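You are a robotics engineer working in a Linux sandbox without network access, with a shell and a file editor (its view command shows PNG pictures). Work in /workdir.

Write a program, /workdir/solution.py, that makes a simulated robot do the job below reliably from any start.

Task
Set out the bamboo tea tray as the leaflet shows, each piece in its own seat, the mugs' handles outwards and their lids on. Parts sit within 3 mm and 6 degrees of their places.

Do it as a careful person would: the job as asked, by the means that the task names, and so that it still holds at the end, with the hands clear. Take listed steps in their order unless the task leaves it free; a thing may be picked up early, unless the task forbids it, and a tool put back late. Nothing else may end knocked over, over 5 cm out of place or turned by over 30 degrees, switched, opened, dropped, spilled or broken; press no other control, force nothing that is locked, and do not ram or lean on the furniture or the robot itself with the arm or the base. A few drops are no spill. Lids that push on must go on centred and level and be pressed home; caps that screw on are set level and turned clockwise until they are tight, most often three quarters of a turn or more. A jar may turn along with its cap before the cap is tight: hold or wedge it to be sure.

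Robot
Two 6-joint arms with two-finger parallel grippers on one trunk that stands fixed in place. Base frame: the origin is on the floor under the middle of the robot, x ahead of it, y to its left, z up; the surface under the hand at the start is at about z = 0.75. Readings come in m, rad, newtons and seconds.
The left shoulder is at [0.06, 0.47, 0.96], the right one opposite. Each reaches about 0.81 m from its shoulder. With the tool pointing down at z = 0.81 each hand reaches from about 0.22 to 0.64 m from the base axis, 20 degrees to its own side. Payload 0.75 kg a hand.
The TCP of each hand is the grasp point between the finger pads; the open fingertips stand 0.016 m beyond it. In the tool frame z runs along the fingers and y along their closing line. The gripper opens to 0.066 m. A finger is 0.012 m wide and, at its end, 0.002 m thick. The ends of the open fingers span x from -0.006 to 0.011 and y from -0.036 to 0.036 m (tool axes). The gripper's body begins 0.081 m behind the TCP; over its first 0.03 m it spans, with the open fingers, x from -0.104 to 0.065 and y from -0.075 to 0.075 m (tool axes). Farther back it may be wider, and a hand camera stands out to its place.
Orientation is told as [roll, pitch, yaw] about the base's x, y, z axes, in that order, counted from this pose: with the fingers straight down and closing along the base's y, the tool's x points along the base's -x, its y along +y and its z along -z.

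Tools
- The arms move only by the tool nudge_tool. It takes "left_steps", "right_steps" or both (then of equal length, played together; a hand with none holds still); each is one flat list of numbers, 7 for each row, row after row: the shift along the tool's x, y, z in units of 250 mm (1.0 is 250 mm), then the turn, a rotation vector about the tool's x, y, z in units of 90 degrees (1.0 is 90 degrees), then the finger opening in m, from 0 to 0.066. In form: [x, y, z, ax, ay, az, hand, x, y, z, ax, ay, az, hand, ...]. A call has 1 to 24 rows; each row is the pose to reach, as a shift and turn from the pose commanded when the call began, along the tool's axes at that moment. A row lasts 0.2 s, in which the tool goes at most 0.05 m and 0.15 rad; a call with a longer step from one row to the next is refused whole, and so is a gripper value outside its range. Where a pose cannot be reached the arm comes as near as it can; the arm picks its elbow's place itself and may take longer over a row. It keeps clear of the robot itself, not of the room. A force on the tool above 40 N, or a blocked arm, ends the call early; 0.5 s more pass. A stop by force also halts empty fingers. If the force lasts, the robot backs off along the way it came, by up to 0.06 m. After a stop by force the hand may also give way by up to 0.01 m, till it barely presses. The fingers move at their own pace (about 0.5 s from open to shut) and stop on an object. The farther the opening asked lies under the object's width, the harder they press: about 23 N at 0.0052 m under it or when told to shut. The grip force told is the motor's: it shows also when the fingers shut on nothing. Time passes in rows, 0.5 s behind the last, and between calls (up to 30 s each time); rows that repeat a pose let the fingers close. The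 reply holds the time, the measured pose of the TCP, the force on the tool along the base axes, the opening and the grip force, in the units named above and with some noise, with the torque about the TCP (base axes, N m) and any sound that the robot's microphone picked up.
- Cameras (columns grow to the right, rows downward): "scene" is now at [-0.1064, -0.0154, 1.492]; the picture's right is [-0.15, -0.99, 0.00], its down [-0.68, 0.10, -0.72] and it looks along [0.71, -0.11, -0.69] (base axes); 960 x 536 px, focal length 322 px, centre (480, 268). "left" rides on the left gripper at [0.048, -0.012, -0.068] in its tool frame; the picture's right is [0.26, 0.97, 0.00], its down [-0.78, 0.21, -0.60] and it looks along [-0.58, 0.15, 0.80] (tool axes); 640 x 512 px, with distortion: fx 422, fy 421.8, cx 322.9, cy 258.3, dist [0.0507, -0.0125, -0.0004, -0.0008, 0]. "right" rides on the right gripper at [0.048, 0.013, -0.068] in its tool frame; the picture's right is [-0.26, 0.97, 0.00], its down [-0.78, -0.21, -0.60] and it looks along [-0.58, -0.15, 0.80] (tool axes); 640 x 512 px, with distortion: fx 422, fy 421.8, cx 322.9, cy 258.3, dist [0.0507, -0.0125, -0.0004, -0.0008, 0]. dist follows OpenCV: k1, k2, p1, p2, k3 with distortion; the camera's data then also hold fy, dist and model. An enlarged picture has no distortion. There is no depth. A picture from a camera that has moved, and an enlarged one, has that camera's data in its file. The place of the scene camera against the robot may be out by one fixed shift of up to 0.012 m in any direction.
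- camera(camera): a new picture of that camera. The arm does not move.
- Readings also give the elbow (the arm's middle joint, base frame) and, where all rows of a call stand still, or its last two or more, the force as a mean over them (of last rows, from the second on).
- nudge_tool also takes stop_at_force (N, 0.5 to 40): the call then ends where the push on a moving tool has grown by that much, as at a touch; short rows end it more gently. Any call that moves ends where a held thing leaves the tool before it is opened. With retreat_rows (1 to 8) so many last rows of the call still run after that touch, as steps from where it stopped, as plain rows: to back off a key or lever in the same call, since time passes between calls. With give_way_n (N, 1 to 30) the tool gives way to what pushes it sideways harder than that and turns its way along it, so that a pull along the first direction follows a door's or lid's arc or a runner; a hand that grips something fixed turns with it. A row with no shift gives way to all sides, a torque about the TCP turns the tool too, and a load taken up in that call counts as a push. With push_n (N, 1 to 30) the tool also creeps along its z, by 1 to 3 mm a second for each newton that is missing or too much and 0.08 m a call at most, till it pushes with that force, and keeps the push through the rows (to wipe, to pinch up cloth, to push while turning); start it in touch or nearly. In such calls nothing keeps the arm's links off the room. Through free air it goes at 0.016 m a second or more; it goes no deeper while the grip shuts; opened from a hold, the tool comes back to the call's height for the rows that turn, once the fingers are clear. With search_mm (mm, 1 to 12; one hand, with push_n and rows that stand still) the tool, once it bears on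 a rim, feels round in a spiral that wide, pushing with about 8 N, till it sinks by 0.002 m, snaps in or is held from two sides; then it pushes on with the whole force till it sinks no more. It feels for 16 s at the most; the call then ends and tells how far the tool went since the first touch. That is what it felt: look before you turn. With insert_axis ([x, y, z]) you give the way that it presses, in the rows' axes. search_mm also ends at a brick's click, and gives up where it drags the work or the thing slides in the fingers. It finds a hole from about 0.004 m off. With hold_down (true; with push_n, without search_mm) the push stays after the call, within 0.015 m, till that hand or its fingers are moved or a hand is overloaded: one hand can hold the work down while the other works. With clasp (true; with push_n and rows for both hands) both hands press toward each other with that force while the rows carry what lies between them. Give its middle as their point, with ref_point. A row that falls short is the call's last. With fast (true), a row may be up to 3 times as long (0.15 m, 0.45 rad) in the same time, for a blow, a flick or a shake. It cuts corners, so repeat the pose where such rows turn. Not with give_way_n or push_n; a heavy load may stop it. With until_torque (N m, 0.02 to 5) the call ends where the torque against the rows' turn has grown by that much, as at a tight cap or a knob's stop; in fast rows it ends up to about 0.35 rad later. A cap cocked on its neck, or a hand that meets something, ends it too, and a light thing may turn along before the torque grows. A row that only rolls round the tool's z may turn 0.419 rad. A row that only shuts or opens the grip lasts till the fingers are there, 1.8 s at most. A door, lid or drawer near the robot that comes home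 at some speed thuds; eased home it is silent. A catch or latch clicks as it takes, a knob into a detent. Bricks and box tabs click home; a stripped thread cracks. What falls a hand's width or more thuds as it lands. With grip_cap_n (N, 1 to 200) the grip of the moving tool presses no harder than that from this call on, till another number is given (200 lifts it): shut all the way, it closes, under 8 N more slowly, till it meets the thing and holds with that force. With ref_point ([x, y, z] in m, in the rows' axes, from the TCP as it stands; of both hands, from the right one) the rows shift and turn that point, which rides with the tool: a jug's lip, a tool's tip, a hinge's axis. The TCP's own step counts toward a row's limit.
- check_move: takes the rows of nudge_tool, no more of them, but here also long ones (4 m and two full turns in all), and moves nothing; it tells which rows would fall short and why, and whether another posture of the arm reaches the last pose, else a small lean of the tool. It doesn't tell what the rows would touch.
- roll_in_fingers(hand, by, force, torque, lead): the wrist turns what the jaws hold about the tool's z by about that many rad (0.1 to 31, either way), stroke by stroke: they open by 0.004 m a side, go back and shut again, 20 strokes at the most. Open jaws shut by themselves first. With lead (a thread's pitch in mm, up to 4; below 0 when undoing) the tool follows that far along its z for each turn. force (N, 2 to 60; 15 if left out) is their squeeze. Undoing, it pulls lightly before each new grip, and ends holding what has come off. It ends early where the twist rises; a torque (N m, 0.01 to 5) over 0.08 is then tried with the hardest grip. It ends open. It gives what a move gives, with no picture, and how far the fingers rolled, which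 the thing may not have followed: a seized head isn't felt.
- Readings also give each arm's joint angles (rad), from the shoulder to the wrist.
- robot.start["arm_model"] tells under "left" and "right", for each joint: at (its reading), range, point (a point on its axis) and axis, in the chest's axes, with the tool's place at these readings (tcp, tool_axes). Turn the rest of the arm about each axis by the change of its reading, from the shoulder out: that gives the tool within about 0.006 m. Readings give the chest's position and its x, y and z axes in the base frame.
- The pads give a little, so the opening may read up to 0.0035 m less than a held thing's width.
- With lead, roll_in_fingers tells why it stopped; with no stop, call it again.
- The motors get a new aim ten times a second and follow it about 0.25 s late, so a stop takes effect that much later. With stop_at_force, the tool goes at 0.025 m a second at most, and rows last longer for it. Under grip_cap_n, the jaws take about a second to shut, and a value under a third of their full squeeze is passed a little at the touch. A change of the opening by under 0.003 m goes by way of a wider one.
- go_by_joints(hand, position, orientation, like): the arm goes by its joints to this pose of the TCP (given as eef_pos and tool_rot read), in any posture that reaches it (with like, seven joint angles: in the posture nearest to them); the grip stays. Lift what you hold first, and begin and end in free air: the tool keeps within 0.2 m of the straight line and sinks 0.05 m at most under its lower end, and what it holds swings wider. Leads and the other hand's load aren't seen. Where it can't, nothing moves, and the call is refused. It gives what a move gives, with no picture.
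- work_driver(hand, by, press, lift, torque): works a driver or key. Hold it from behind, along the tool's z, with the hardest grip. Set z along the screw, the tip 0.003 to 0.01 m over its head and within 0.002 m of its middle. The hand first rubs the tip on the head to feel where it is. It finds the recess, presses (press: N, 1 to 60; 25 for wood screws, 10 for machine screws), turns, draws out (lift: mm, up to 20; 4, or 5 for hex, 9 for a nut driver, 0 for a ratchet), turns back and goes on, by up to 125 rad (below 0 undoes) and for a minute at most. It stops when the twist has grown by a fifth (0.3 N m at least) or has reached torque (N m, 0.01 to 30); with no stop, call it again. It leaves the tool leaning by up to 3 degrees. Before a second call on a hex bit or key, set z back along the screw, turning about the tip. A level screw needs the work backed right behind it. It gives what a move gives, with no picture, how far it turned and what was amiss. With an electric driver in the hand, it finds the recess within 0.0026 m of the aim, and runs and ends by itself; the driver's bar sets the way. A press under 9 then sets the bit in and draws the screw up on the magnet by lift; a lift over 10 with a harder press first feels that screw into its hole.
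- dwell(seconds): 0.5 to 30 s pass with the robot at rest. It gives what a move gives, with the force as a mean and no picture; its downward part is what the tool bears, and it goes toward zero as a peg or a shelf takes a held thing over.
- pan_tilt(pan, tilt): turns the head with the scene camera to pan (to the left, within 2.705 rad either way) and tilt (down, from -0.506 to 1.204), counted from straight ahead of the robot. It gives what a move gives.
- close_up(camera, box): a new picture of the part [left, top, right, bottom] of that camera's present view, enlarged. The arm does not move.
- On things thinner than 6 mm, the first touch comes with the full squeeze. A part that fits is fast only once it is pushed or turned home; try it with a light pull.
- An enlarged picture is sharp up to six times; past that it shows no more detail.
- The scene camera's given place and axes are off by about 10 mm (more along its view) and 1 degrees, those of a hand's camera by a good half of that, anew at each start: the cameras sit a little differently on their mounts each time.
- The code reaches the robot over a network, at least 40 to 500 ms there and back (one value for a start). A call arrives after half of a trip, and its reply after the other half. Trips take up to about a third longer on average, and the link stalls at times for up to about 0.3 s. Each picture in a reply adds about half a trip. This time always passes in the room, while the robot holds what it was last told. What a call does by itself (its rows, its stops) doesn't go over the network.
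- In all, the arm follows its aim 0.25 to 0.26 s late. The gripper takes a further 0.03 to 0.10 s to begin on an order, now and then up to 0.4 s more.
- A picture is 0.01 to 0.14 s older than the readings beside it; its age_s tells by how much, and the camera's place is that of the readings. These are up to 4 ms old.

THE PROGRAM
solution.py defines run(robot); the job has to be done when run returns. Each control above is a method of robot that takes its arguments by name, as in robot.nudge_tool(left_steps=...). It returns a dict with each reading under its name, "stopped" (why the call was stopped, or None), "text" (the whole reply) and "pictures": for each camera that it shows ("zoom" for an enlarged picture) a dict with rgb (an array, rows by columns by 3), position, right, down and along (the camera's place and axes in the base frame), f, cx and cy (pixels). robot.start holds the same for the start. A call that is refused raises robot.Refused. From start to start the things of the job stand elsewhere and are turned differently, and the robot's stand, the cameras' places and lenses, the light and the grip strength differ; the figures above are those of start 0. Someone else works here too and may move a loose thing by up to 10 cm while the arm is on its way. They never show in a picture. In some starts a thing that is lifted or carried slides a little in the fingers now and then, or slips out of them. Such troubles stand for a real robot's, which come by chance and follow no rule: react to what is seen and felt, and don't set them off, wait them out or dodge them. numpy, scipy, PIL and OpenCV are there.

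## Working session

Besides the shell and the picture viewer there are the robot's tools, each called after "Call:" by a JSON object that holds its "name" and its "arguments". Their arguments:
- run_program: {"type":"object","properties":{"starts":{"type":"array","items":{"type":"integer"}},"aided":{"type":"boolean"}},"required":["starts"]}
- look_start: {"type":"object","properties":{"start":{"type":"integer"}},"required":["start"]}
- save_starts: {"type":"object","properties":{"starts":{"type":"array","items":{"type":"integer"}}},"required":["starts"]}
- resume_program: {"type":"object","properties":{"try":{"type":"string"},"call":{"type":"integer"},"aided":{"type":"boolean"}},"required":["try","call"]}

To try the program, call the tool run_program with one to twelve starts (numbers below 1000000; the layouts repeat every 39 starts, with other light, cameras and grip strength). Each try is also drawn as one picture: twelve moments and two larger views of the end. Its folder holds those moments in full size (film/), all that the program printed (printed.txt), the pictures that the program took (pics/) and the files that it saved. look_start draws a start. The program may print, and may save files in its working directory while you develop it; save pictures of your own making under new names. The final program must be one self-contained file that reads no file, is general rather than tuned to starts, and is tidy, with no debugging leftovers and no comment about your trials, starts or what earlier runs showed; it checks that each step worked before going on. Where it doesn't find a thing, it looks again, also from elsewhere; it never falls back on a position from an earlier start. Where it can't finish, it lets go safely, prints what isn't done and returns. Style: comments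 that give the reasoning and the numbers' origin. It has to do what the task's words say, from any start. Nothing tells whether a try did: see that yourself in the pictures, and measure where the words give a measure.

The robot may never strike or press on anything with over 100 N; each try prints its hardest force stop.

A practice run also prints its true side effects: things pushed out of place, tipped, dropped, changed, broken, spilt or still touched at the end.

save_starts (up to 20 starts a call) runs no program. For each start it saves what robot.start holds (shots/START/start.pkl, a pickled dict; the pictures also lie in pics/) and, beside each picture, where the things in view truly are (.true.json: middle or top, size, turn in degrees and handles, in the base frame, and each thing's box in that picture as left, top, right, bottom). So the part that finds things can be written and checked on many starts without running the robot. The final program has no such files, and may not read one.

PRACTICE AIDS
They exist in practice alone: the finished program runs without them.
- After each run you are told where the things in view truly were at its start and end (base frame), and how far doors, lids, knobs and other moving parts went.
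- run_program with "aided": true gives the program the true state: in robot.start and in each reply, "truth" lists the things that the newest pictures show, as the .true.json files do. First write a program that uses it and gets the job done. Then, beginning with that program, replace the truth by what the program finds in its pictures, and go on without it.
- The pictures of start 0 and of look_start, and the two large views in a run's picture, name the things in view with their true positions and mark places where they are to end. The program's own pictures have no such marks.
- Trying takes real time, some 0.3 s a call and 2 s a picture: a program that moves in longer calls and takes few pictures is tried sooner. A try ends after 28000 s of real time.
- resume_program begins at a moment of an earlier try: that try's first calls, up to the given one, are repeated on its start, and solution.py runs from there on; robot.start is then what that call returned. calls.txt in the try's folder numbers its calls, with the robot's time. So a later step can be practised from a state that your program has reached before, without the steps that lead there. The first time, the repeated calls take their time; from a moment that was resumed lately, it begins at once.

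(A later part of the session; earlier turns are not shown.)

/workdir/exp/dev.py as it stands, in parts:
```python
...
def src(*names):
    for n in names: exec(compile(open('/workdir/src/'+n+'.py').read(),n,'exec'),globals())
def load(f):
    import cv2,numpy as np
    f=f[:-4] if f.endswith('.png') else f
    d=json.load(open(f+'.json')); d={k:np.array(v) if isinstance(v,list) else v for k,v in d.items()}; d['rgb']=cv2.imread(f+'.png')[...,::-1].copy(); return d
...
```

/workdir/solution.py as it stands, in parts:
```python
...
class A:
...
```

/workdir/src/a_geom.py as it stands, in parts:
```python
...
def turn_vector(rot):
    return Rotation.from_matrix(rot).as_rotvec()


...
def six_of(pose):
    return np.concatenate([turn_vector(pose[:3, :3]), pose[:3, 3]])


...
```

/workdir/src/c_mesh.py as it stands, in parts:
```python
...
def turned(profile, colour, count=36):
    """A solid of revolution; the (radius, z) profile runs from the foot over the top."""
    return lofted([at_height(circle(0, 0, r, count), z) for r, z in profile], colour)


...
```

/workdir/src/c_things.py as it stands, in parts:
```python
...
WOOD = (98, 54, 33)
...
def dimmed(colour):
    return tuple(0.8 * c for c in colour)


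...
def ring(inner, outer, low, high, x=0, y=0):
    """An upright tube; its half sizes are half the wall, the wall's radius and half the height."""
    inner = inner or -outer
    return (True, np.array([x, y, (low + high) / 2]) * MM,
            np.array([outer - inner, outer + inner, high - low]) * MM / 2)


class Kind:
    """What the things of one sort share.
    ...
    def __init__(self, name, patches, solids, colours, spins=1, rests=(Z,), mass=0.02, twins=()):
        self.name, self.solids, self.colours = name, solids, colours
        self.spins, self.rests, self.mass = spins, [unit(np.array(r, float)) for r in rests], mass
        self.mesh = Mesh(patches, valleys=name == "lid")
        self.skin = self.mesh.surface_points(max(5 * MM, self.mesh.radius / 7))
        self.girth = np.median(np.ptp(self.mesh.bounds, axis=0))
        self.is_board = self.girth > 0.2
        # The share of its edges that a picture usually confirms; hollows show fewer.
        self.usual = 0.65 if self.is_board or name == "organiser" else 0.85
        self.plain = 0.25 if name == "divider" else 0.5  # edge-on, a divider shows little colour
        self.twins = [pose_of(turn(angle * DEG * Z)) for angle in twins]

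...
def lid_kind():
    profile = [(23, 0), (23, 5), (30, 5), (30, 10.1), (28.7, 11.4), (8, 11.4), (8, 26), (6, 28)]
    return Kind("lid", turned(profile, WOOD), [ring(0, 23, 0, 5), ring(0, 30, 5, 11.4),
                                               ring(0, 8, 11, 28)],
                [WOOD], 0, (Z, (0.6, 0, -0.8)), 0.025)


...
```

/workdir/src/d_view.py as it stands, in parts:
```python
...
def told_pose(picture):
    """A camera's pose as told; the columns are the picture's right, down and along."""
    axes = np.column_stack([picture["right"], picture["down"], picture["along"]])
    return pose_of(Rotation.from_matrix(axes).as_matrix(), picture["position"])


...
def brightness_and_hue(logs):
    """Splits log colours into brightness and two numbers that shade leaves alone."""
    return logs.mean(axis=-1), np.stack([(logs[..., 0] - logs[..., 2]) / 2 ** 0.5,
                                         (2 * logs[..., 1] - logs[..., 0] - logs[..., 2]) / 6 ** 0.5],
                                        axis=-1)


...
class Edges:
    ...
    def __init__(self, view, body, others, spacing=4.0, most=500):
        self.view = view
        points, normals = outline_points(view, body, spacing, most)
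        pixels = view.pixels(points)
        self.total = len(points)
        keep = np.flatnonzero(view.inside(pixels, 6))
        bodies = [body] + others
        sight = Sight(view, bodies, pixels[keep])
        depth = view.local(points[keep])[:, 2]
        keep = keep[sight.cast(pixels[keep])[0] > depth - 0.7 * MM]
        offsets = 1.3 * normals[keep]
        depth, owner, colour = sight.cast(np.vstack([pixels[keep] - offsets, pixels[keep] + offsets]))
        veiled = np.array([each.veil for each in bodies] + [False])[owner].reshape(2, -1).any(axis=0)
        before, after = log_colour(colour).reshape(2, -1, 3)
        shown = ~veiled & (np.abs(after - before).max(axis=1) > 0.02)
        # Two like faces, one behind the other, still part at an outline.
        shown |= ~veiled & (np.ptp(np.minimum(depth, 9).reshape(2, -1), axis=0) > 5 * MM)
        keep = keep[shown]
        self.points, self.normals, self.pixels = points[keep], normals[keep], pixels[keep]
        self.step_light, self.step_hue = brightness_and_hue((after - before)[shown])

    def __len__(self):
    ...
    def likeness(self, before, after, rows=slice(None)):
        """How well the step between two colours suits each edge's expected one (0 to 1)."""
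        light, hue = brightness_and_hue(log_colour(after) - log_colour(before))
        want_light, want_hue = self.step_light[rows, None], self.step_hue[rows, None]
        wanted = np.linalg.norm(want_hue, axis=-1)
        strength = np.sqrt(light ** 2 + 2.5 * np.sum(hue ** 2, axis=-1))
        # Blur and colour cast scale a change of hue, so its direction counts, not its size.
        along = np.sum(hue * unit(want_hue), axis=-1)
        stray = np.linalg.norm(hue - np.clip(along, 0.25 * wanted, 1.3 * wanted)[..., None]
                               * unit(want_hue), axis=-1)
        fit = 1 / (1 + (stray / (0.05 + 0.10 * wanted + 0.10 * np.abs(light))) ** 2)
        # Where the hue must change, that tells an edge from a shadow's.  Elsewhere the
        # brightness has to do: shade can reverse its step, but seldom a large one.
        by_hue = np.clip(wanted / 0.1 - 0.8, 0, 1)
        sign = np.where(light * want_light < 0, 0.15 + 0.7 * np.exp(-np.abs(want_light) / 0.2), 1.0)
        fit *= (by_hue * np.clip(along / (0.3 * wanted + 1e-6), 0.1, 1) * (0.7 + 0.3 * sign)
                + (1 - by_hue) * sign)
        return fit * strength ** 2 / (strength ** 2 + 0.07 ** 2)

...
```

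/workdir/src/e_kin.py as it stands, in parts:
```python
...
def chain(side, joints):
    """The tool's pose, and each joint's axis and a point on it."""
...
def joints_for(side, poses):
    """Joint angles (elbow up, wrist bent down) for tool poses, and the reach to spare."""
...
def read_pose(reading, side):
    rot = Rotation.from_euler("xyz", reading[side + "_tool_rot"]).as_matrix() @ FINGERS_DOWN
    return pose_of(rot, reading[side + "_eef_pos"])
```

View /workdir/tmp/a.png

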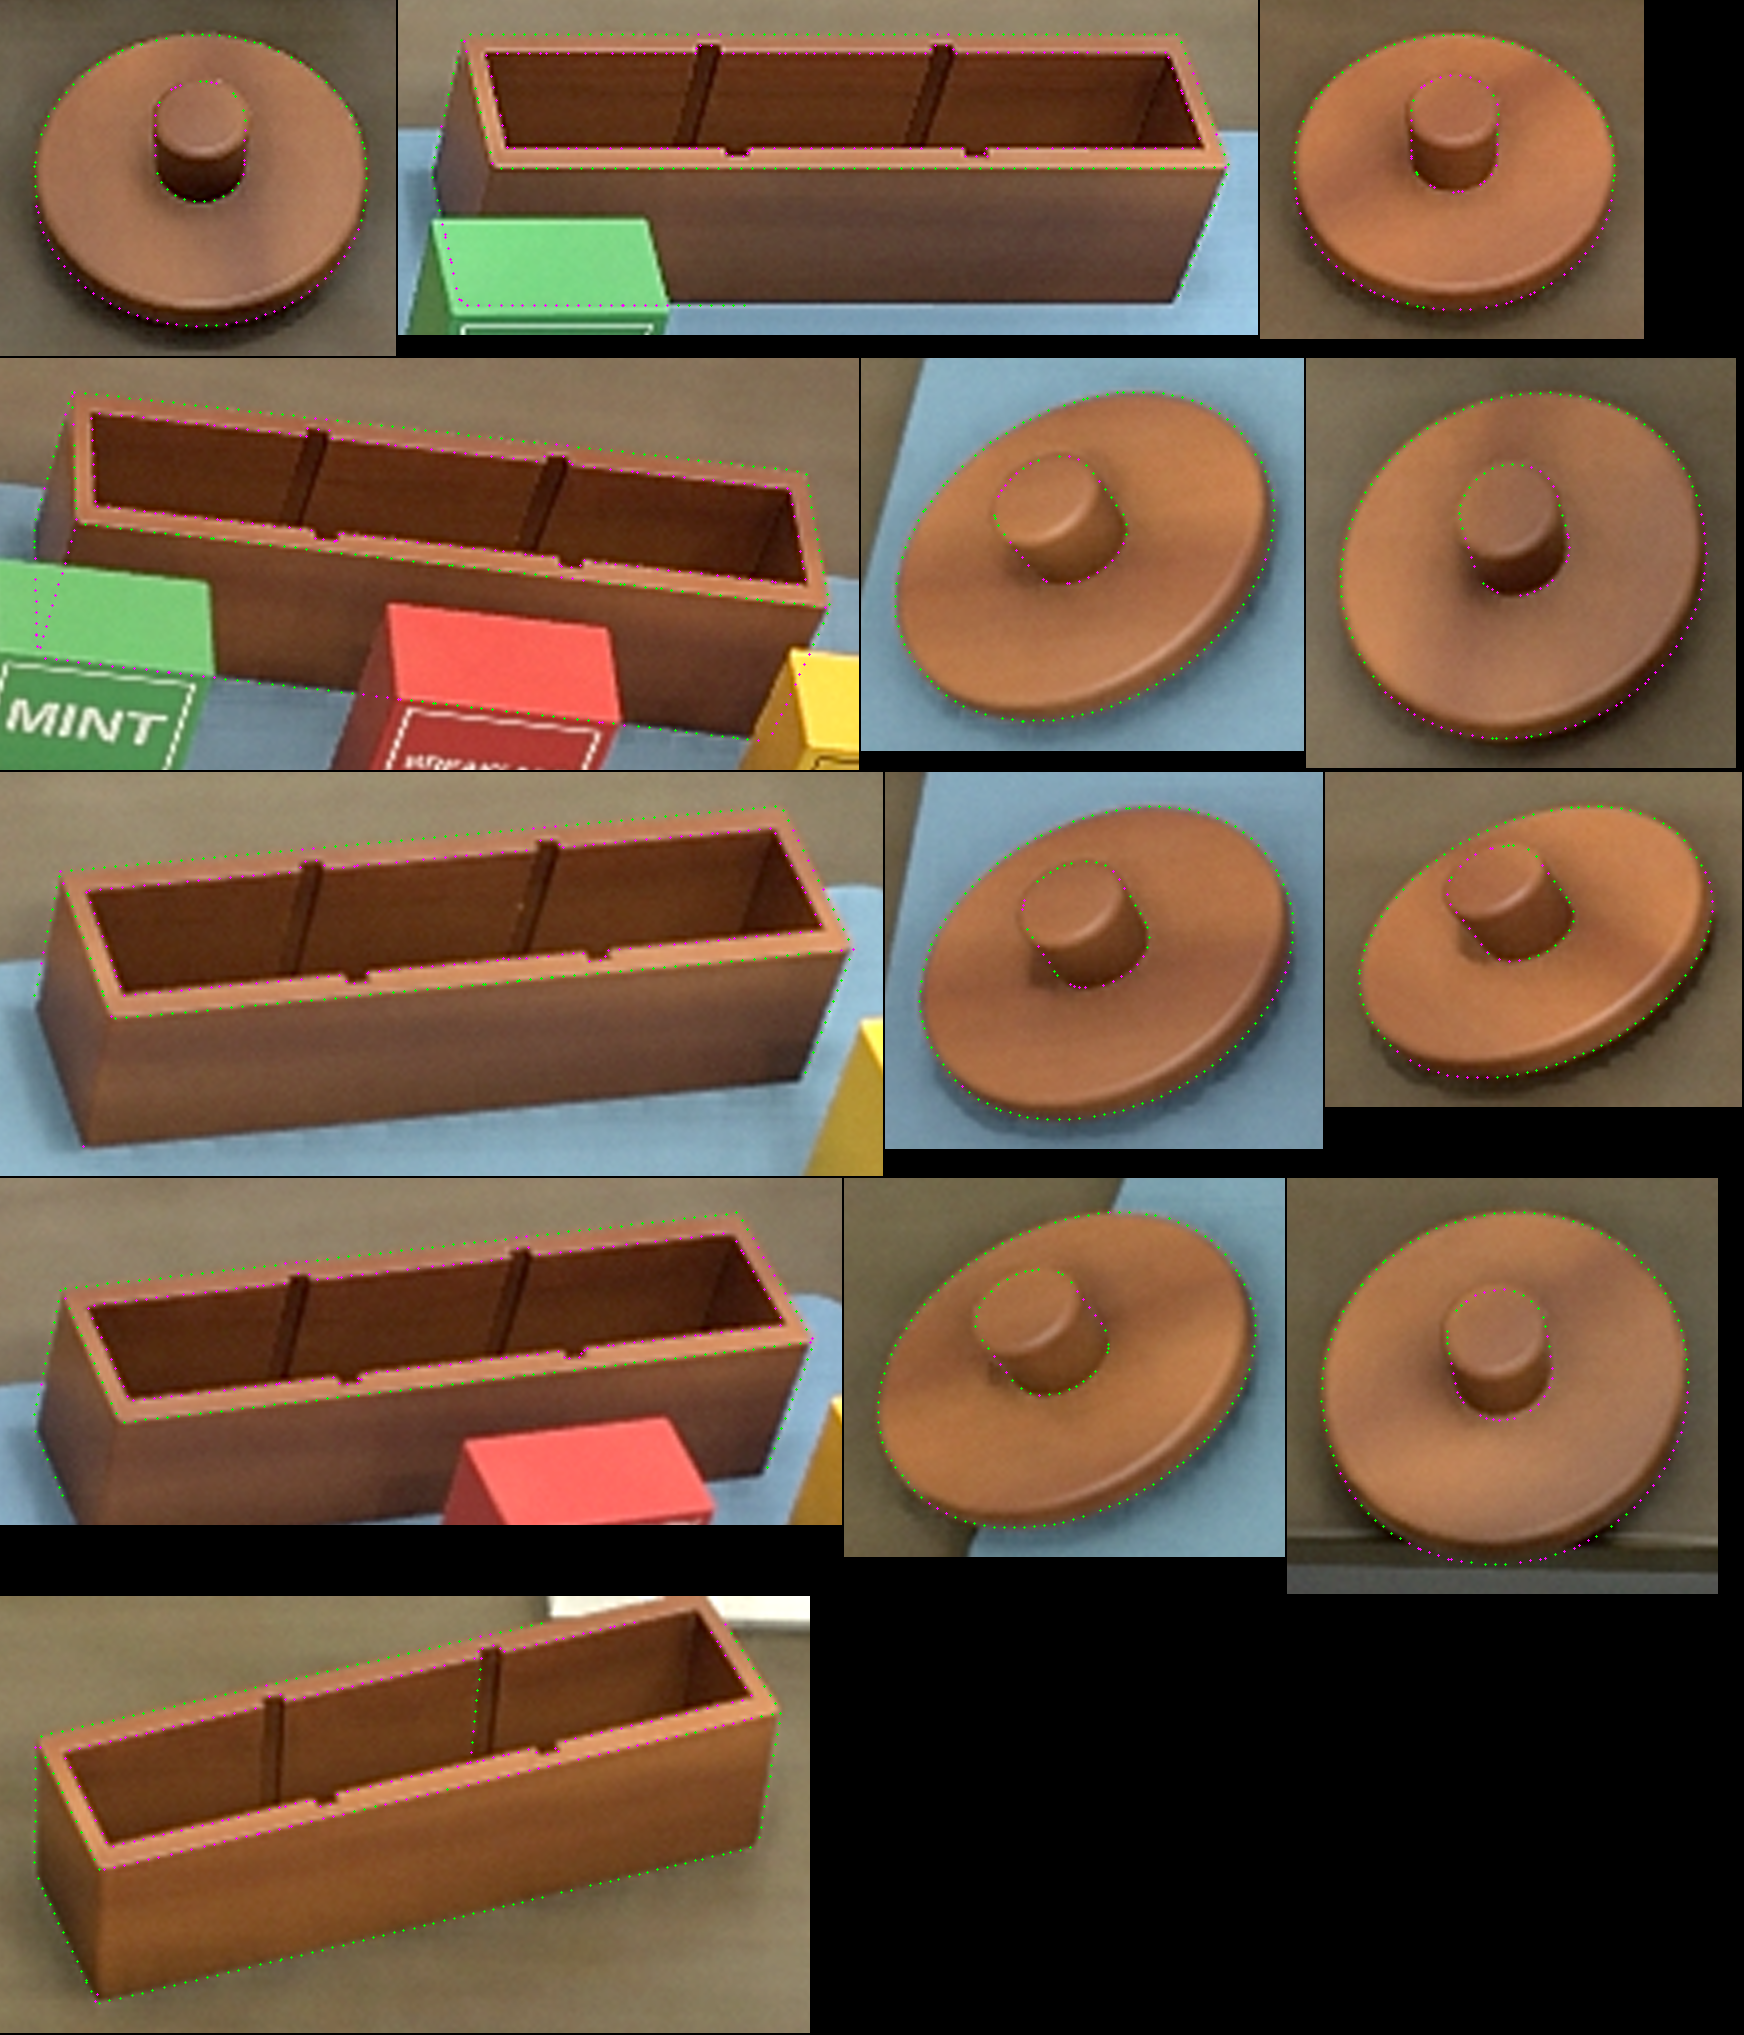

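```bash
cd /workdir; export OMP_NUM_THREADS=1 OPENBLAS_NUM_THREADS=1; python3 - <<'EOF'
import re
p='src/d_view.py'; s=open(p).read()
s=s.replace("""        self.step_light, self.step_hue = brightness_and_hue((after - before)[shown])
""","""        self.step_light = (after - before)[shown].mean(axis=1)
        self.step_hue = 0.8 * brightness_and_hue(np.diff(np.log(colour).reshape(2, -1, 3), axis=0))[1][0, shown]
""")
s=s.replace("""        fit = 1 / (1 + (stray / (0.05 + 0.10 * wanted + 0.10 * np.abs(light))) ** 2)
""","""        # A sheen pales the brighter face, so a foreseen step in brightness excuses some hue.
        foreseen = np.sqrt(np.maximum(light * want_light, 0))
        fit = 1 / (1 + (stray / (0.05 + 0.1 * wanted + 0.1 * np.abs(light) + 0.2 * foreseen)) ** 2)
""")
open(p,'w').write(s)
p='src/c_things.py'; s=open(p).read()
s=s.replace("""    return Kind("lid", turned(profile, WOOD), [ring(0, 23, 0, 5), ring(0, 30, 5, 11.4),
                                               ring(0, 8, 11, 28)],
                [WOOD], 0, (Z, (0.6, 0, -0.8)), 0.025)""","""    patches = turned(profile, [WOOD, WOOD, dimmed(WOOD), WOOD, WOOD, dimmed(WOOD), WOOD])
    solids = [ring(0, 23, 0, 5), ring(0, 30, 5, 11.4), ring(0, 8, 11, 28)]
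    return Kind("lid", patches, solids, [WOOD], 0, (Z, (0.6, 0, -0.8)), 0.025)""")
open(p,'w').write(s)
EOF
K=organiser,lid python3 exp/t_true.py 007_start{0,5,9,14,18} > tmp/c.txt & (K=organiser,lid O=b python3 exp/t_search.py 007_start{0,5,14,11} > tmp/b.txt); wait; cat tmp/c.txt tmp/b.txt
```

```text
007_start0 lid 0.74 [0.74 0.92 0.69 1.   1.  ] 123 [-1.  -0.4 -0.2  0.3  0.8 -1. ]
007_start0 organiser 0.77 [0.77 0.82 0.83 0.98 1.  ] 284 [ 0.1 -0.2  0.3  1.5 -0.6 -0.6]
007_start5 lid 0.71 [0.71 0.97 0.68 1.   1.  ] 115 [ 0.2  0.6 -0.   0.5 -0.7 -0.8]
007_start5 organiser 0.78 [0.78 0.72 0.86 0.83 1.  ] 298 [-0.2 -0.4 -0.1  1.3 -0.8 -0.4]
007_start9 lid 0.87 [0.87 0.95 0.68 1.   1.  ] 137 [-0.3  0.3 -0.1  0.4  0.7 -0.2]
007_start9 lid 0.73 [0.73 0.9  0.69 1.   1.  ] 135 [ 0.6  0.9 -0.7  0.4 -1.1 -1.1]
007_start9 organiser 0.94 [0.94 0.93 0.84 0.98 1.  ] 291 [ 0.2 -0.4  0.2  1.7 -0.6 -1.2]
007_start14 lid 0.86 [0.86 0.96 0.69 1.   1.  ] 133 [-0.1  0.4 -0.3  0.7  0.9 -0.1]
007_start14 lid 0.83 [0.83 0.93 0.7  1.   1.  ] 121 [-0.3 -0.1 -0.5 -0.7  1.9 -0.3]
007_start14 organiser 0.88 [0.88 0.82 0.83 0.98 1.  ] 274 [ 0.3 -0.3  0.3  1.5 -0.6 -1. ]
007_start18 lid 0.90 [0.9  0.96 0.68 0.93 1.  ] 134 [ 0.1 -0.3 -0.5 -0.8 -0.6 -0.3]
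007_start18 lid 0.79 [0.79 0.97 0.69 1.   1.  ] 136 [ 0.1  1.3  0.   0.9 -0.9 -1.6]
007_start18 organiser 0.95 [0.95 0.89 0.79 1.   0.99] 259 [ 0.1 -0.3  0.6  1.4 -0.4 -0.8]
007_start0 [ 0.534 -0.001  0.766] ['0.98', '0.68', '0.74'] 4.0
   red 0.92 d2 t0/0; yel 0.90 d2 t90/90; gre 0.76 t1; mug 0.95 d1 t0/0; mug 0.92 d5 t10/10; org 0.82 d2 t0/0; inf 0.89 d1 t0/0; inf 0.79 d1 t19/19; lid 0.78 d1 t20/20; lid 0.75 d3 t1/0; spo 0.81 d1 t1/0; spo 0.94 d4 t1/0; mil 0.83 d1 t1/0; mil 0.85 d2 t1/0; sug 0.87 t0; sug 0.81 t7; cof 0.96 t0; cof 0.96 t0; div 0.97 d1 t1/0; div 0.60 d1 t1/0  15.6s
007_start5 [0.559 0.081 0.766] ['0.96', '0.66', '0.78'] 3.1
   red 0.85 d2 t0/0; yel 0.96 d3 t1/0; gre 0.78 t1; mug 0.91 d14 t0/0; mug 0.91 d3 t0/0; org 0.87 d1 t0/0; inf 0.95 d1 t0/0; inf 0.80 d1 t0/0; lid 0.93 d4 t17/17; lid 0.72 d2 t0/0; spo 0.98 d9 t33/33; MISSING spoon; mil 0.85 d2 t1/0; mil 0.95 d2 t22/24; sug 0.86 t1; sug 0.90 t0; cof 0.91 t0; cof 0.90 t0; div 0.69 d1 t1/0; div 0.70 d1 t0/0  17.0s
007_start14 [ 0.509 -0.091  0.766] ['0.91', '0.82', '0.71'] 3.7
   red 0.91 d4 t0/0; yel 0.95 d3 t1/0; gre 0.77 t2; mug 0.98 d2 t1/1; mug 0.93 d4 t47/48; org 0.88 d3 t0/0; inf 0.89 d1 t0/0; inf 0.77 d1 t0/0; lid 0.88 d2 t0/0; lid 0.84 d3 t0/0; spo 0.91 d1 t2/0; spo 0.96 d6 t5/8; mil 0.93 d1 t0/0; mil 0.86 d1 t1/0; sug 0.80 t0; sug 0.93 t0; cof 0.92 t0; cof 0.91 t0; div 0.88 d1 t1/0; div 0.95 d1 t1/0  15.1s
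007_start11 [0.472 0.014 0.766] ['0.99', '0.67', '0.73'] 4.1
   red 0.85 d3 t0/0; yel 0.93 d1 t0/0; gre 0.80 t0; mug 0.86 d2 t13/13; mug 0.89 d3 t10/10; org 0.88 d1 t0/0; inf 0.80 d2 t0/0; inf 0.85 d1 t0/0; lid 0.89 d1 t1/1; lid 0.88 d2 t0/0; spo 0.82 d1 t1/0; spo 0.93 d1 t1/0; mil 0.94 d1 t0/0; mil 0.91 d2 t0/0; sug 0.91 t0; sug 0.73 t0; cof 0.93 t0; cof 0.92 t0; div 0.88 d1 t1/0; div 0.69 d1 t1/0  12.0s
```

```bash
cd /workdir; export OMP_NUM_THREADS=1 OPENBLAS_NUM_THREADS=1; sed -i 's/self.usual = 0.65 if self.is_board or name == "organiser" else 0.85/self.usual = 0.65 if self.is_board else 0.85/; s/# The share of its edges that a picture usually confirms; hollows show fewer./# The share of its edges that a picture usually confirms; things hide part of a board./' src/c_things.py; cut -c1-700 runs/007_start5/near.txt | head -30; ls runs/005_start2/pics | grep png | tr '\n' ' '; python3 - <<'EOF'
exec(open('/workdir/exp/dev.py').read(),globals()); src('a_geom','e_kin')
L=pickle.load(open('/workdir/runs/005_start2/log.pkl','rb')); print(type(L),len(L)); 
x=L[3]; print(type(x), x if not isinstance(x,dict) else {k:(v if k!='pictures' else 0) for k,v in x.items()})
s=pickle.load(open('/workdir/shots/2/start.pkl','rb')); print([k for k in s]); print({k:v for k,v in s['pictures']['right'].items() if k!='rgb'})
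EOF
```

```text
square box -> (536, 960, 3) 893.3
STOP time: 18.7
left_eef_pos: [0.5289, 0.2026, 0.7739]
left_tool_rot: [0.0, 0.007, -0.498]
left_wrist_force: [-7.1, 3.8, -0.2]
left_torque: [-0.1, -0.17, -0.02]
left_width: 0.0
left_grip_force: 25.0
left_joint angles: [0.518, 0.888, 0.0, 1.129, 0.0, 1.133, 0.019]
left_elbow: [0.2959, 0.3359, 1.1065]
right_eef_pos: [0.2013, -0.6215, 1.0953]
right_tool_rot: [0.012, 0.01, 0.0]
right_wrist_force: [1.1, -0.1, 0.2]
right_torque: [-0.06, 0.05, -0.05]
right_width: 0.0658
right_grip_force: 0.1
right_joint angles: [-0.82, -0.482, 0.0, 1.913, 0.0, 1.728, -0.82]
right_elbow: [-0.0001, -0.407, 1.2501]
left joints allow a turn about the tool's z of: [2.967, -2.967]
chest position: [0.0, -0.0001, 0.96]
chest axes: [[1.0, 0.0, 0.0], [0.0, 1.0, 0.0], [0.0, 0.0, 1.0]]
head pan, tilt: [0.152, 0.852]
stopped in row 9 (left hand): the force on the tool changed by as much as was asked; the commanded pose now lies 
up [0.5234, 0.2055, 0.7958] [0.0, 0.042, -0.498] [-0.7, -0.3, -4.4]
up [0.524, 0.2049, 0.8352] [0.0, 0.042, -0.498] [-0.9, 0.6, -5.4]
every row is in reach
sync [0.5278, 0.2027, 0.8122] [0.528 0.201 0.814] 21.9
STOP time: 24.6
left_eef_pos: [0.5293, 0.2012, 0.7736]
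left_tool_rot: [0.0, 0.0, -0.497]
000_left.png 000_right.png 000_scene.png 005_scene.png 006_zoom.png 007_zoom.png 008_zoom.png 010_right.png 013_right.png 016_right.png 018_right.png 020_right.png 023_right.png 025_right.png 028_right.png 030_right.png 033_right.png 035_right.png 037_right.png 040_right.png 042_right.png 044_right.png 047_right.png 049_right.png 051_right.png 052_zoom.png 053_zoom.png 056_zoom.png 058_zoom.png 061_zoom.png 063_zoom.png 065_zoom.png 068_zoom.png 070_zoom.png 073_zoom.png 075_zoom.png 078_zoom.png 080_zoom.png 084_right.png 086_right.png 088_right.png 091_right.png 093_right.png 095_right.png <class 'list'> 164
<class 'tuple'> ('pan_tilt', {'pan': -0.08314123188844122, 'tilt': 0.85, 'tag': None}, {'stopped': None, 'text': 'time: 7.3\nleft_eef_pos: [0.2024, 0.5508, 1.0973]\nleft_tool_rot: [-0.007, 0.01, -0.002]\nleft_wrist_force: [4.2, 2.1, 3.2]\nleft_torque: [0.03, -0.14, 0.02]\nleft_width: 0.0662\nleft_grip_force: 0.1\nleft_joint angles: [-0.517, -0.628, 0.0, 2.0, 0.0, 1.782, -0.518]\nleft_elbow: [-0.0519, 0.4045, 1.2376]\nright_eef_pos: [0.2031, -0.6221, 1.097]\nright_tool_rot: [0.007, 0.009, 0.002]\nright_wrist_force: [4.6, -4.4, 3.8]\nright_torque: [-0.12, -0.18, 0.02]\nright_width: 0.0659\nright_grip_force: 0.1\nright_joint angles: [-0.815, -0.48, 0.0, 1.908, -0.002, 1.726, -0.817]\nright_elbow: [0.0015, -0.4038, 1.2546]\nchest position: [-0.0, -0.0, 0.96]\nchest axes: [[1.0, 0.0, 0.0], [0.0, 1.0, 0.0], [0.0, 0.0, 1.0]]\nhead pan, tilt: [-0.082, 0.848]', 'time': 7.3, 'left_eef_pos': [0.2024, 0.5508, 1.0973], 'left_tool_rot': [-0.007, 0.01, -0.002], 'left_wrist_force': [4.2, 2.1, 3.2], 'left_torque': [0.03, -0.14, 0.02], 'left_width': 0.0662, 'left_grip_force': 0.1, 'left_joint angles': [-0.517, -0.628, 0.0, 2.0, 0.0, 1.782, -0.518],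 'left_elbow': [-0.0519, 0.4045, 1.2376], 'right_eef_pos': [0.2031, -0.6221, 1.097], 'right_tool_rot': [0.007, 0.009, 0.002], 'right_wrist_force': [4.6, -4.4, 3.8], 'right_torque': [-0.12, -0.18, 0.02], 'right_width': 0.0659, 'right_grip_force': 0.1, 'right_joint angles': [-0.815, -0.48, 0.0, 1.908, -0.002, 1.726, -0.817], 'right_elbow': [0.0015, -0.4038, 1.2546], 'chest position': [-0.0, -0.0, 0.96], 'chest axes': [[1.0, 0.0, 0.0], [0.0, 1.0, 0.0], [0.0, 0.0, 1.0]], 'head pan, tilt': [-0.082, 0.848], 'truth': [{'name': 'bamboo tea tray', 'centre': [0.44, -0.045, 0.77], 'size': [0.34, 0.24, 0.04], 'yaw': -90.0, 'tilt': 0, 'foot_top_z': [0.75, 0.79]}, {'name': 'infuser mug', 'centre': [0.552, 0.428, 0.793], 'size': [0.1, 0.066, 0.085], 'yaw': -165.0, 'tilt': 0, 'foot_top_z': [0.75, 0.835]}, {'name': 'tea infuser', 'centre': [0.436, 0.192, 0.79], 'size': [0.066, 0.063, 0.064], 'yaw': 170.0, 'tilt': 0, 'foot_top_z': [0.758, 0.822]}, {'name': 'wooden mug lid', 'centre': [0.274, 0.374, 0.772], 'size': [0.06, 0.06, 0.028], 'yaw': 15.0, 'tilt': 0, 'foot_top_z': [0.758, 0.786]}, {'name': 'tray spoon', 'centre': [0.355, 0.272, 0.771], 'size': [0.026, 0.124, 0.012], 'yaw': -90.0, 'tilt': 0, 'foot_top_z': [0.765, 0.776]}, {'name': 'infuser mug', 'centre': [0.548, 0.192, 0.801], 'size': [0.1, 0.066, 0.085], 'yaw': 90.0, 'tilt': 0, 'foot_top_z': [0.758, 0.843]}, {'name': 'tea infuser', 'centre': [0.419, 0.434, 0.782], 'size': [0.066, 0.063, 0.064], 'yaw': -5.0, 'tilt': 0, 'foot_top_z': [0.75, 0.814]}, {'name': 'wooden mug lid', 'centre': [0.325, 0.196, 0.772], 'size': [0.06, 0.06, 0.028], 'yaw': -90.0, 'tilt': 0, 'foot_top_z': [0.758, 0.786]}, {'name': 'tray spoon', 'centre': [0.548, 0.339, 0.764], 'size': [0.026, 0.124, 0.012], 'yaw': 98.0, 'tilt': 0, 'foot_top_z': [0.758, 0.769]},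 {'name': 'tea organiser', 'centre': [0.54, -0.362, 0.778], 'size': [0.154, 0.042, 0.04], 'yaw': -90.0, 'tilt': 0, 'foot_top_z': [0.758, 0.798]}, {'name': 'divider', 'centre': [0.385, -0.272, 0.784], 'size': [0.004, 0.034, 0.052], 'yaw': -90.0, 'tilt': 0, 'foot_top_z': [0.758, 0.81]}, {'name': 'milk portion', 'centre': [0.238, -0.105, 0.763], 'size': [0.039, 0.039, 0.026], 'yaw': 81.0, 'tilt': 0, 'foot_top_z': [0.75, 0.776]}, {'name': 'divider', 'centre': [0.385, -0.322, 0.784], 'size': [0.004, 0.034, 0.052], 'yaw': -90.0, 'tilt': 0, 'foot_top_z': [0.758, 0.81]}, {'name': 'milk portion', 'centre': [0.294, -0.54, 0.763], 'size': [0.039, 0.039, 0.026], 'yaw': -146.0, 'tilt': 0, 'foot_top_z': [0.75, 0.776]}, {'name': 'breakfast tea carton', 'centre': [0.465, -0.362, 0.79], 'size': [0.043, 0.027, 0.064], 'yaw': -90.0, 'tilt': 0, 'foot_top_z': [0.758, 0.822]}, {'name': 'masala tea carton', 'centre': [0.465, -0.44, 0.79], 'size': [0.043, 0.027, 0.064], 'yaw': -90.0, 'tilt': 0, 'foot_top_z': [0.758, 0.822]}], 'pictures': {}}, 2.3677759170532227)
['stopped', 'text', 'time', 'left_eef_pos', 'left_tool_rot', 'left_wrist_force', 'left_torque', 'left_width', 'left_grip_force', 'left_joint angles', 'left_elbow', 'right_eef_pos', 'right_tool_rot', 'right_wrist_force', 'right_torque', 'right_width', 'right_grip_force', 'right_joint angles', 'right_elbow', 'chest position', 'chest axes', 'head pan, tilt', 'pictures', 'arm_model']
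{'position': array([ 0.2192, -0.1021,  1.1384]), 'right': array([ 0.2568,  0.9664, -0.011 ]), 'down': array([ 0.7782, -0.2   ,  0.5953]), 'along': array([ 0.573 , -0.1615, -0.8034]), 'f': 422.0, 'cx': 322.9, 'cy': 258.3, 'fy': 421.8, 'dist': array([ 0.0507, -0.0125, -0.0004, -0.0008,  0.    ]), 'model': 'radial', 'age_s': 0.023}
```

```bash
cd /workdir; export OMP_NUM_THREADS=1 OPENBLAS_NUM_THREADS=1; grep -h "stopped in" runs/007_start5/near.txt runs/*/calls.txt | head -5;  python3 - <<'EOF'
exec(open('/workdir/exp/dev.py').read(),globals()); src('a_geom','e_kin','d_view')
import numpy as np
np.set_printoptions(precision=2,suppress=True,linewidth=150)
for st in (2,3,15):
    L=pickle.load(open('/workdir/runs/005_start%d/log.pkl'%st,'rb'))
    for side in SIDES:
        Q=[];P=[]
        for n,a,r,t in L:
            if isinstance(r,dict) and side+'_joint angles' in r:
                Q.append(np.array(r[side+'_joint angles'])[[0,1,3,4,5,6]]*READING_SIGN[side]); P.append(joints_for(side,read_pose(r,side))[0])
        Q=np.array(Q);P=np.array(P); d=(Q-P)*1e3
        print(st,side,len(Q),'joint-pose mean',np.median(d,0),'sd',d.std(0))
        if side=='left': print('   idle diff sd joints',np.diff(Q[5:40],axis=0).std(0)*707,'pose',np.diff(P[5:40],axis=0).std(0)*707)
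    print([ (n,r['stopped']) for n,a,r,t in L if isinstance(r,dict) and r.get('stopped')][:4])
print([(n,{k:v for k,v in r.items() if k not in('truth',)}) for n,a,r,t in L if n=='camera'][2])
EOF
grep -c . runs/005_start2/calls.txt; head -12 runs/005_start2/calls.txt | cut -c1-200
```

```text
stopped in row 9 (left hand): the force on the tool changed by as much as was asked; the commanded pose now lies 
stopped in row 10 (left hand): the force on the tool changed by as much as was asked; the commanded pose now lies on 
2 left 123 joint-pose mean [-2.06  0.03 -0.23  1.99  0.55 -0.05] sd [0.71 0.51 0.34 0.74 0.33 0.69]
   idle diff sd joints [0.12 0.41 0.24 0.24 0.12 0.24] pose [0.46 0.22 0.18 0.27 0.17 0.41]
2 right 123 joint-pose mean [-0.1   0.41 -0.7   0.09  0.61 -0.61] sd [0.69 0.87 1.41 0.97 1.26 1.02]
[]
3 left 123 joint-pose mean [ 0.68 -0.19  0.09 -0.1   0.49  1.51] sd [0.87 0.79 0.57 0.66 0.57 0.83]
   idle diff sd joints [0.24 0.42 0.24 0.24 0.24 0.12] pose [0.39 0.33 0.22 0.35 0.27 0.33]
3 right 123 joint-pose mean [ 0.1   0.71 -0.7   0.1   0.84 -0.88] sd [0.68 0.9  1.43 1.11 1.34 1.07]
[]
15 left 123 joint-pose mean [-1.65  0.82 -1.81 -0.14  0.41 -1.39] sd [1.36 0.75 0.83 0.77 0.45 1.56]
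   idle diff sd joints [0.24 0.4  0.24 0.   0.24 0.24] pose [0.24 0.25 0.25 0.17 0.22 0.37]
15 right 123 joint-pose mean [ 0.07  0.65 -0.65  0.07  0.67 -0.99] sd [0.74 0.69 1.35 1.01 1.27 1.04]
[]
('camera', {'stopped': None, 'text': 'taken', 'taken': '', 'pictures': {'right': {'position': array([ 0.31, -0.03,  0.99]), 'right': array([0.86, 0.29, 0.41]), 'down': array([ 0.12, -0.91,  0.4 ]), 'along': array([ 0.49, -0.29, -0.82]), 'f': 422.0, 'cx': 322.9, 'cy': 258.3, 'fy': 421.8, 'dist': array([ 0.05, -0.01, -0.  , -0.  ,  0.  ]), 'model': 'radial', 'age_s': 0.113}}})
163
1 2.9 s go_by_joints
2 5.9 s go_by_joints
3 7.3 s pan_tilt
4 7.6 s camera
5 8.3 s close_up
6 8.9 s close_up
7 9.4 s close_up
8 12.3 s go_by_joints
9 12.6 s camera
10 16.5 s go_by_joints
11 16.8 s camera
12 19.2 s go_by_joints
```

```bash
cd /workdir; export OMP_NUM_THREADS=1 OPENBLAS_NUM_THREADS=1; python3 - <<'EOF'
exec(open('/workdir/exp/dev.py').read(),globals()); src('a_geom','e_kin','d_view')
import numpy as np
np.set_printoptions(precision=2,suppress=True,linewidth=150)
L=pickle.load(open('/workdir/runs/005_start15/log.pkl','rb'))
k=0
for n,a,r,t in L:
    if isinstance(r,dict) and 'time' in r:
        k+=1
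        if k%5==0 or k<8:
            o=[]
            for side in SIDES:
                q=np.array(r[side+'_joint angles'])[[0,1,3,4,5,6]]*READING_SIGN[side]; A=chain(side,q)[0]; B=read_pose(r,side)
                o+=[(B[:3,3]-A[:3,3])*1e3,turn_vector(B[:3,:3]@A[:3,:3].T)*1e3]
            print(r['time'],n[:5],*o)
for st in (2,3,15):
    s=pickle.load(open('/workdir/shots/%d/start.pkl'%st,'rb'))
    for side in SIDES:
        q=np.array(s[side+'_joint angles'])[[0,1,3,4,5,6]]*READING_SIGN[side]
        print(st,side,six_of(inv(chain(side,q)[0])@told_pose(s['pictures'][side]))*1e3,six_of(inv(read_pose(s,side))@told_pose(s['pictures'][side]))*1e3)
EOF
```

```text
0.0 start [0.1  0.45 0.13] [-0.91  1.21  2.97] [ 0.09 -0.63 -0.39] [-0.43  0.54 -2.09]
2.7 go_by [0.3  0.37 0.35] [-0.14 -1.07  2.44] [ 0.27 -0.02 -0.29] [ 0.59 -1.92 -2.27]
5.2 go_by [ 0.03  0.05 -0.17] [1.34 0.33 0.44] [ 0.37  0.17 -0.31] [-0.52 -0.84 -0.05]
6.5 pan_t [-0.17 -0.05 -0.27] [-0.66  0.32  0.46] [0.08 0.04 0.08] [ 0.02 -2.21 -2.07]
10.0 go_by [0.07 0.36 0.35] [ 0.33 -0.41  0.46] [ 0.03 -0.43  0.08] [-0.14  0.91 -1.04]
13.7 go_by [-0.23  0.16  0.15] [ 0.33 -0.41  1.46] [-0.32 -0.21 -0.12] [-1.31  0.01 -1.18]
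15.9 go_by [-0.03  0.01  0.63] [ 1.32 -0.15  0.46] [0.88 0.07 0.49] [ 1.66 -1.96 -2.27]
21.4 go_by [0.16 0.15 0.1 ] [ 1.32 -0.15  0.47] [-0.09 -0.29 -0.43] [ 0.93  0.64 -0.57]
32.5 go_by [-0.01  0.09 -0.32] [0.33 1.59 0.47] [ 0.04 -0.28 -0.01] [ 0.28 -0.31 -0.65]
40.0 go_by [-0.21 -0.01 -0.32] [ 0.36 -0.4   1.47] [0.24 0.05 0.08] [ 0.31  0.14 -2.13]
49.2 go_by [-0.31 -0.01 -0.12] [ 0.36 -0.4   1.47] [-0.47 -0.19  0.  ] [ 0.09  2.11 -1.23]
58.6 go_by [-0.17  0.02 -0.45] [-0.64  1.34  1.47] [0.05 0.31 0.27] [ 1.09 -1.06  0.43]
68.6 nudge [-0.27  0.02 -0.35] [-0.64  1.34  0.47] [-0.07 -0.26 -0.01] [-0.48  0.58 -2.13]
77.5 nudge [-0.27  0.02 -0.25] [-0.64  1.34  0.47] [-0.11  0.29  0.08] [ 0.28 -0.27  2.24]
83.2 nudge [-0.57  0.12 -0.35] [-0.64  1.34  0.47] [-0.28 -0.04 -0.55] [ 0.54 -0.82 -0.52]
87.4 nudge [-0.45  0.19 -0.51] [-1.14  0.2   0.47] [ 0.5  -0.12  0.18] [ 1.66 -1.37 -2.76]
93.4 nudge [-0.45  0.19 -0.41] [-1.14  0.2   0.47] [ 0.17 -0.12 -0.2 ] [ 0.68  1.08 -3.  ]
97.5 nudge [-0.45  0.19 -0.41] [-1.14  0.2   0.47] [-0.04  0.11  0.25] [-0.36 -1.74  0.8 ]
101.7 nudge [-0.45  0.19 -0.41] [-1.14  0.2   0.47] [ 0.05 -0.07 -0.05] [ 0.24 -0.38  0.16]
105.9 nudge [-0.45  0.19 -0.41] [-1.14  0.2   0.47] [ 0.21 -0.11  0.02] [ 0.56 -0.18 -1.52]
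110.8 nudge [-0.55  0.19 -0.41] [-1.14  0.2   0.47] [-0.4   0.01 -0.18] [-2.76 -0.06  1.08]
115.0 nudge [-0.55  0.19 -0.41] [0.86 0.21 0.45] [-0.14  0.1   0.15] [-0.03 -1.   -0.99]
120.4 nudge [-0.55  0.19 -0.31] [0.86 0.21 0.45] [-0.31  0.25  0.03] [ 0.66  0.76 -0.73]
124.7 nudge [-0.55  0.19 -0.31] [0.86 0.21 0.45] [-0.56  0.13 -0.52] [-0.2  1.7  0.1]
130.8 nudge [-0.55  0.19 -0.31] [0.86 0.21 0.45] [ 0.3  -0.25  0.28] [ 2.12 -0.76  0.21]
134.9 nudge [-0.55  0.19 -0.31] [0.86 0.21 0.45] [ 0.45 -0.15  0.52] [ 1.55 -1.41 -2.32]
139.1 nudge [-0.55  0.19 -0.31] [0.86 0.21 0.45] [ 0.05 -0.    0.  ] [ 0.06  0.31 -1.2 ]
143.3 nudge [-0.55  0.19 -0.31] [0.86 0.21 0.45] [-0.06 -0.11 -0.14] [ 0.3   0.78 -1.  ]
148.3 nudge [-0.55  0.19 -0.31] [0.86 0.21 0.45] [0.49 0.04 0.92] [ 2.53 -2.85 -0.71]
152.4 nudge [-0.55  0.19 -0.31] [0.86 0.21 0.45] [ 0.34 -0.29  0.26] [ 1.48 -0.96 -2.51]
2 left [-544.56 -420.39 1263.84   48.71  -12.44  -68.1 ] [-543.85 -419.56 1264.26   48.64  -12.15  -68.1 ]
2 right [-447.62 -584.54 1760.47   46.83   12.88  -66.12] [-449.02 -582.36 1760.29   46.73   12.67  -66.61]
3 left [-543.69 -419.03 1265.27   48.34  -12.01  -67.41] [-544.09 -419.05 1266.3    48.2   -11.73  -67.91]
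3 right [-450.53 -584.28 1758.8    46.87   12.86  -66.92] [-449.43 -582.98 1759.48   47.04   12.87  -66.81]
15 left [-544.24 -416.81 1262.54   46.59  -11.59  -68.3 ] [-545.41 -418.21 1265.34   46.8   -11.97  -68.1 ]
15 right [-446.22 -583.31 1762.12   46.92   11.66  -66.67] [-447.46 -582.69 1760.2    47.08   12.16  -67.04]
```

```bash
cd /workdir; python3 - <<'EOF'
import cv2,numpy as np
ims=[cv2.imread('runs/007_start%d/pics/005_scene.png'%s)[90:430,130:830] for s in (0,14,9,18)]
ims=[(255*np.clip(i/255*1.6,0,1)**0.8).astype(np.uint8) for i in ims]
cv2.imwrite('tmp/a.png',np.vstack([np.hstack(ims[:2]),np.hstack(ims[2:])]))
EOF
```

```text
(no output)
```

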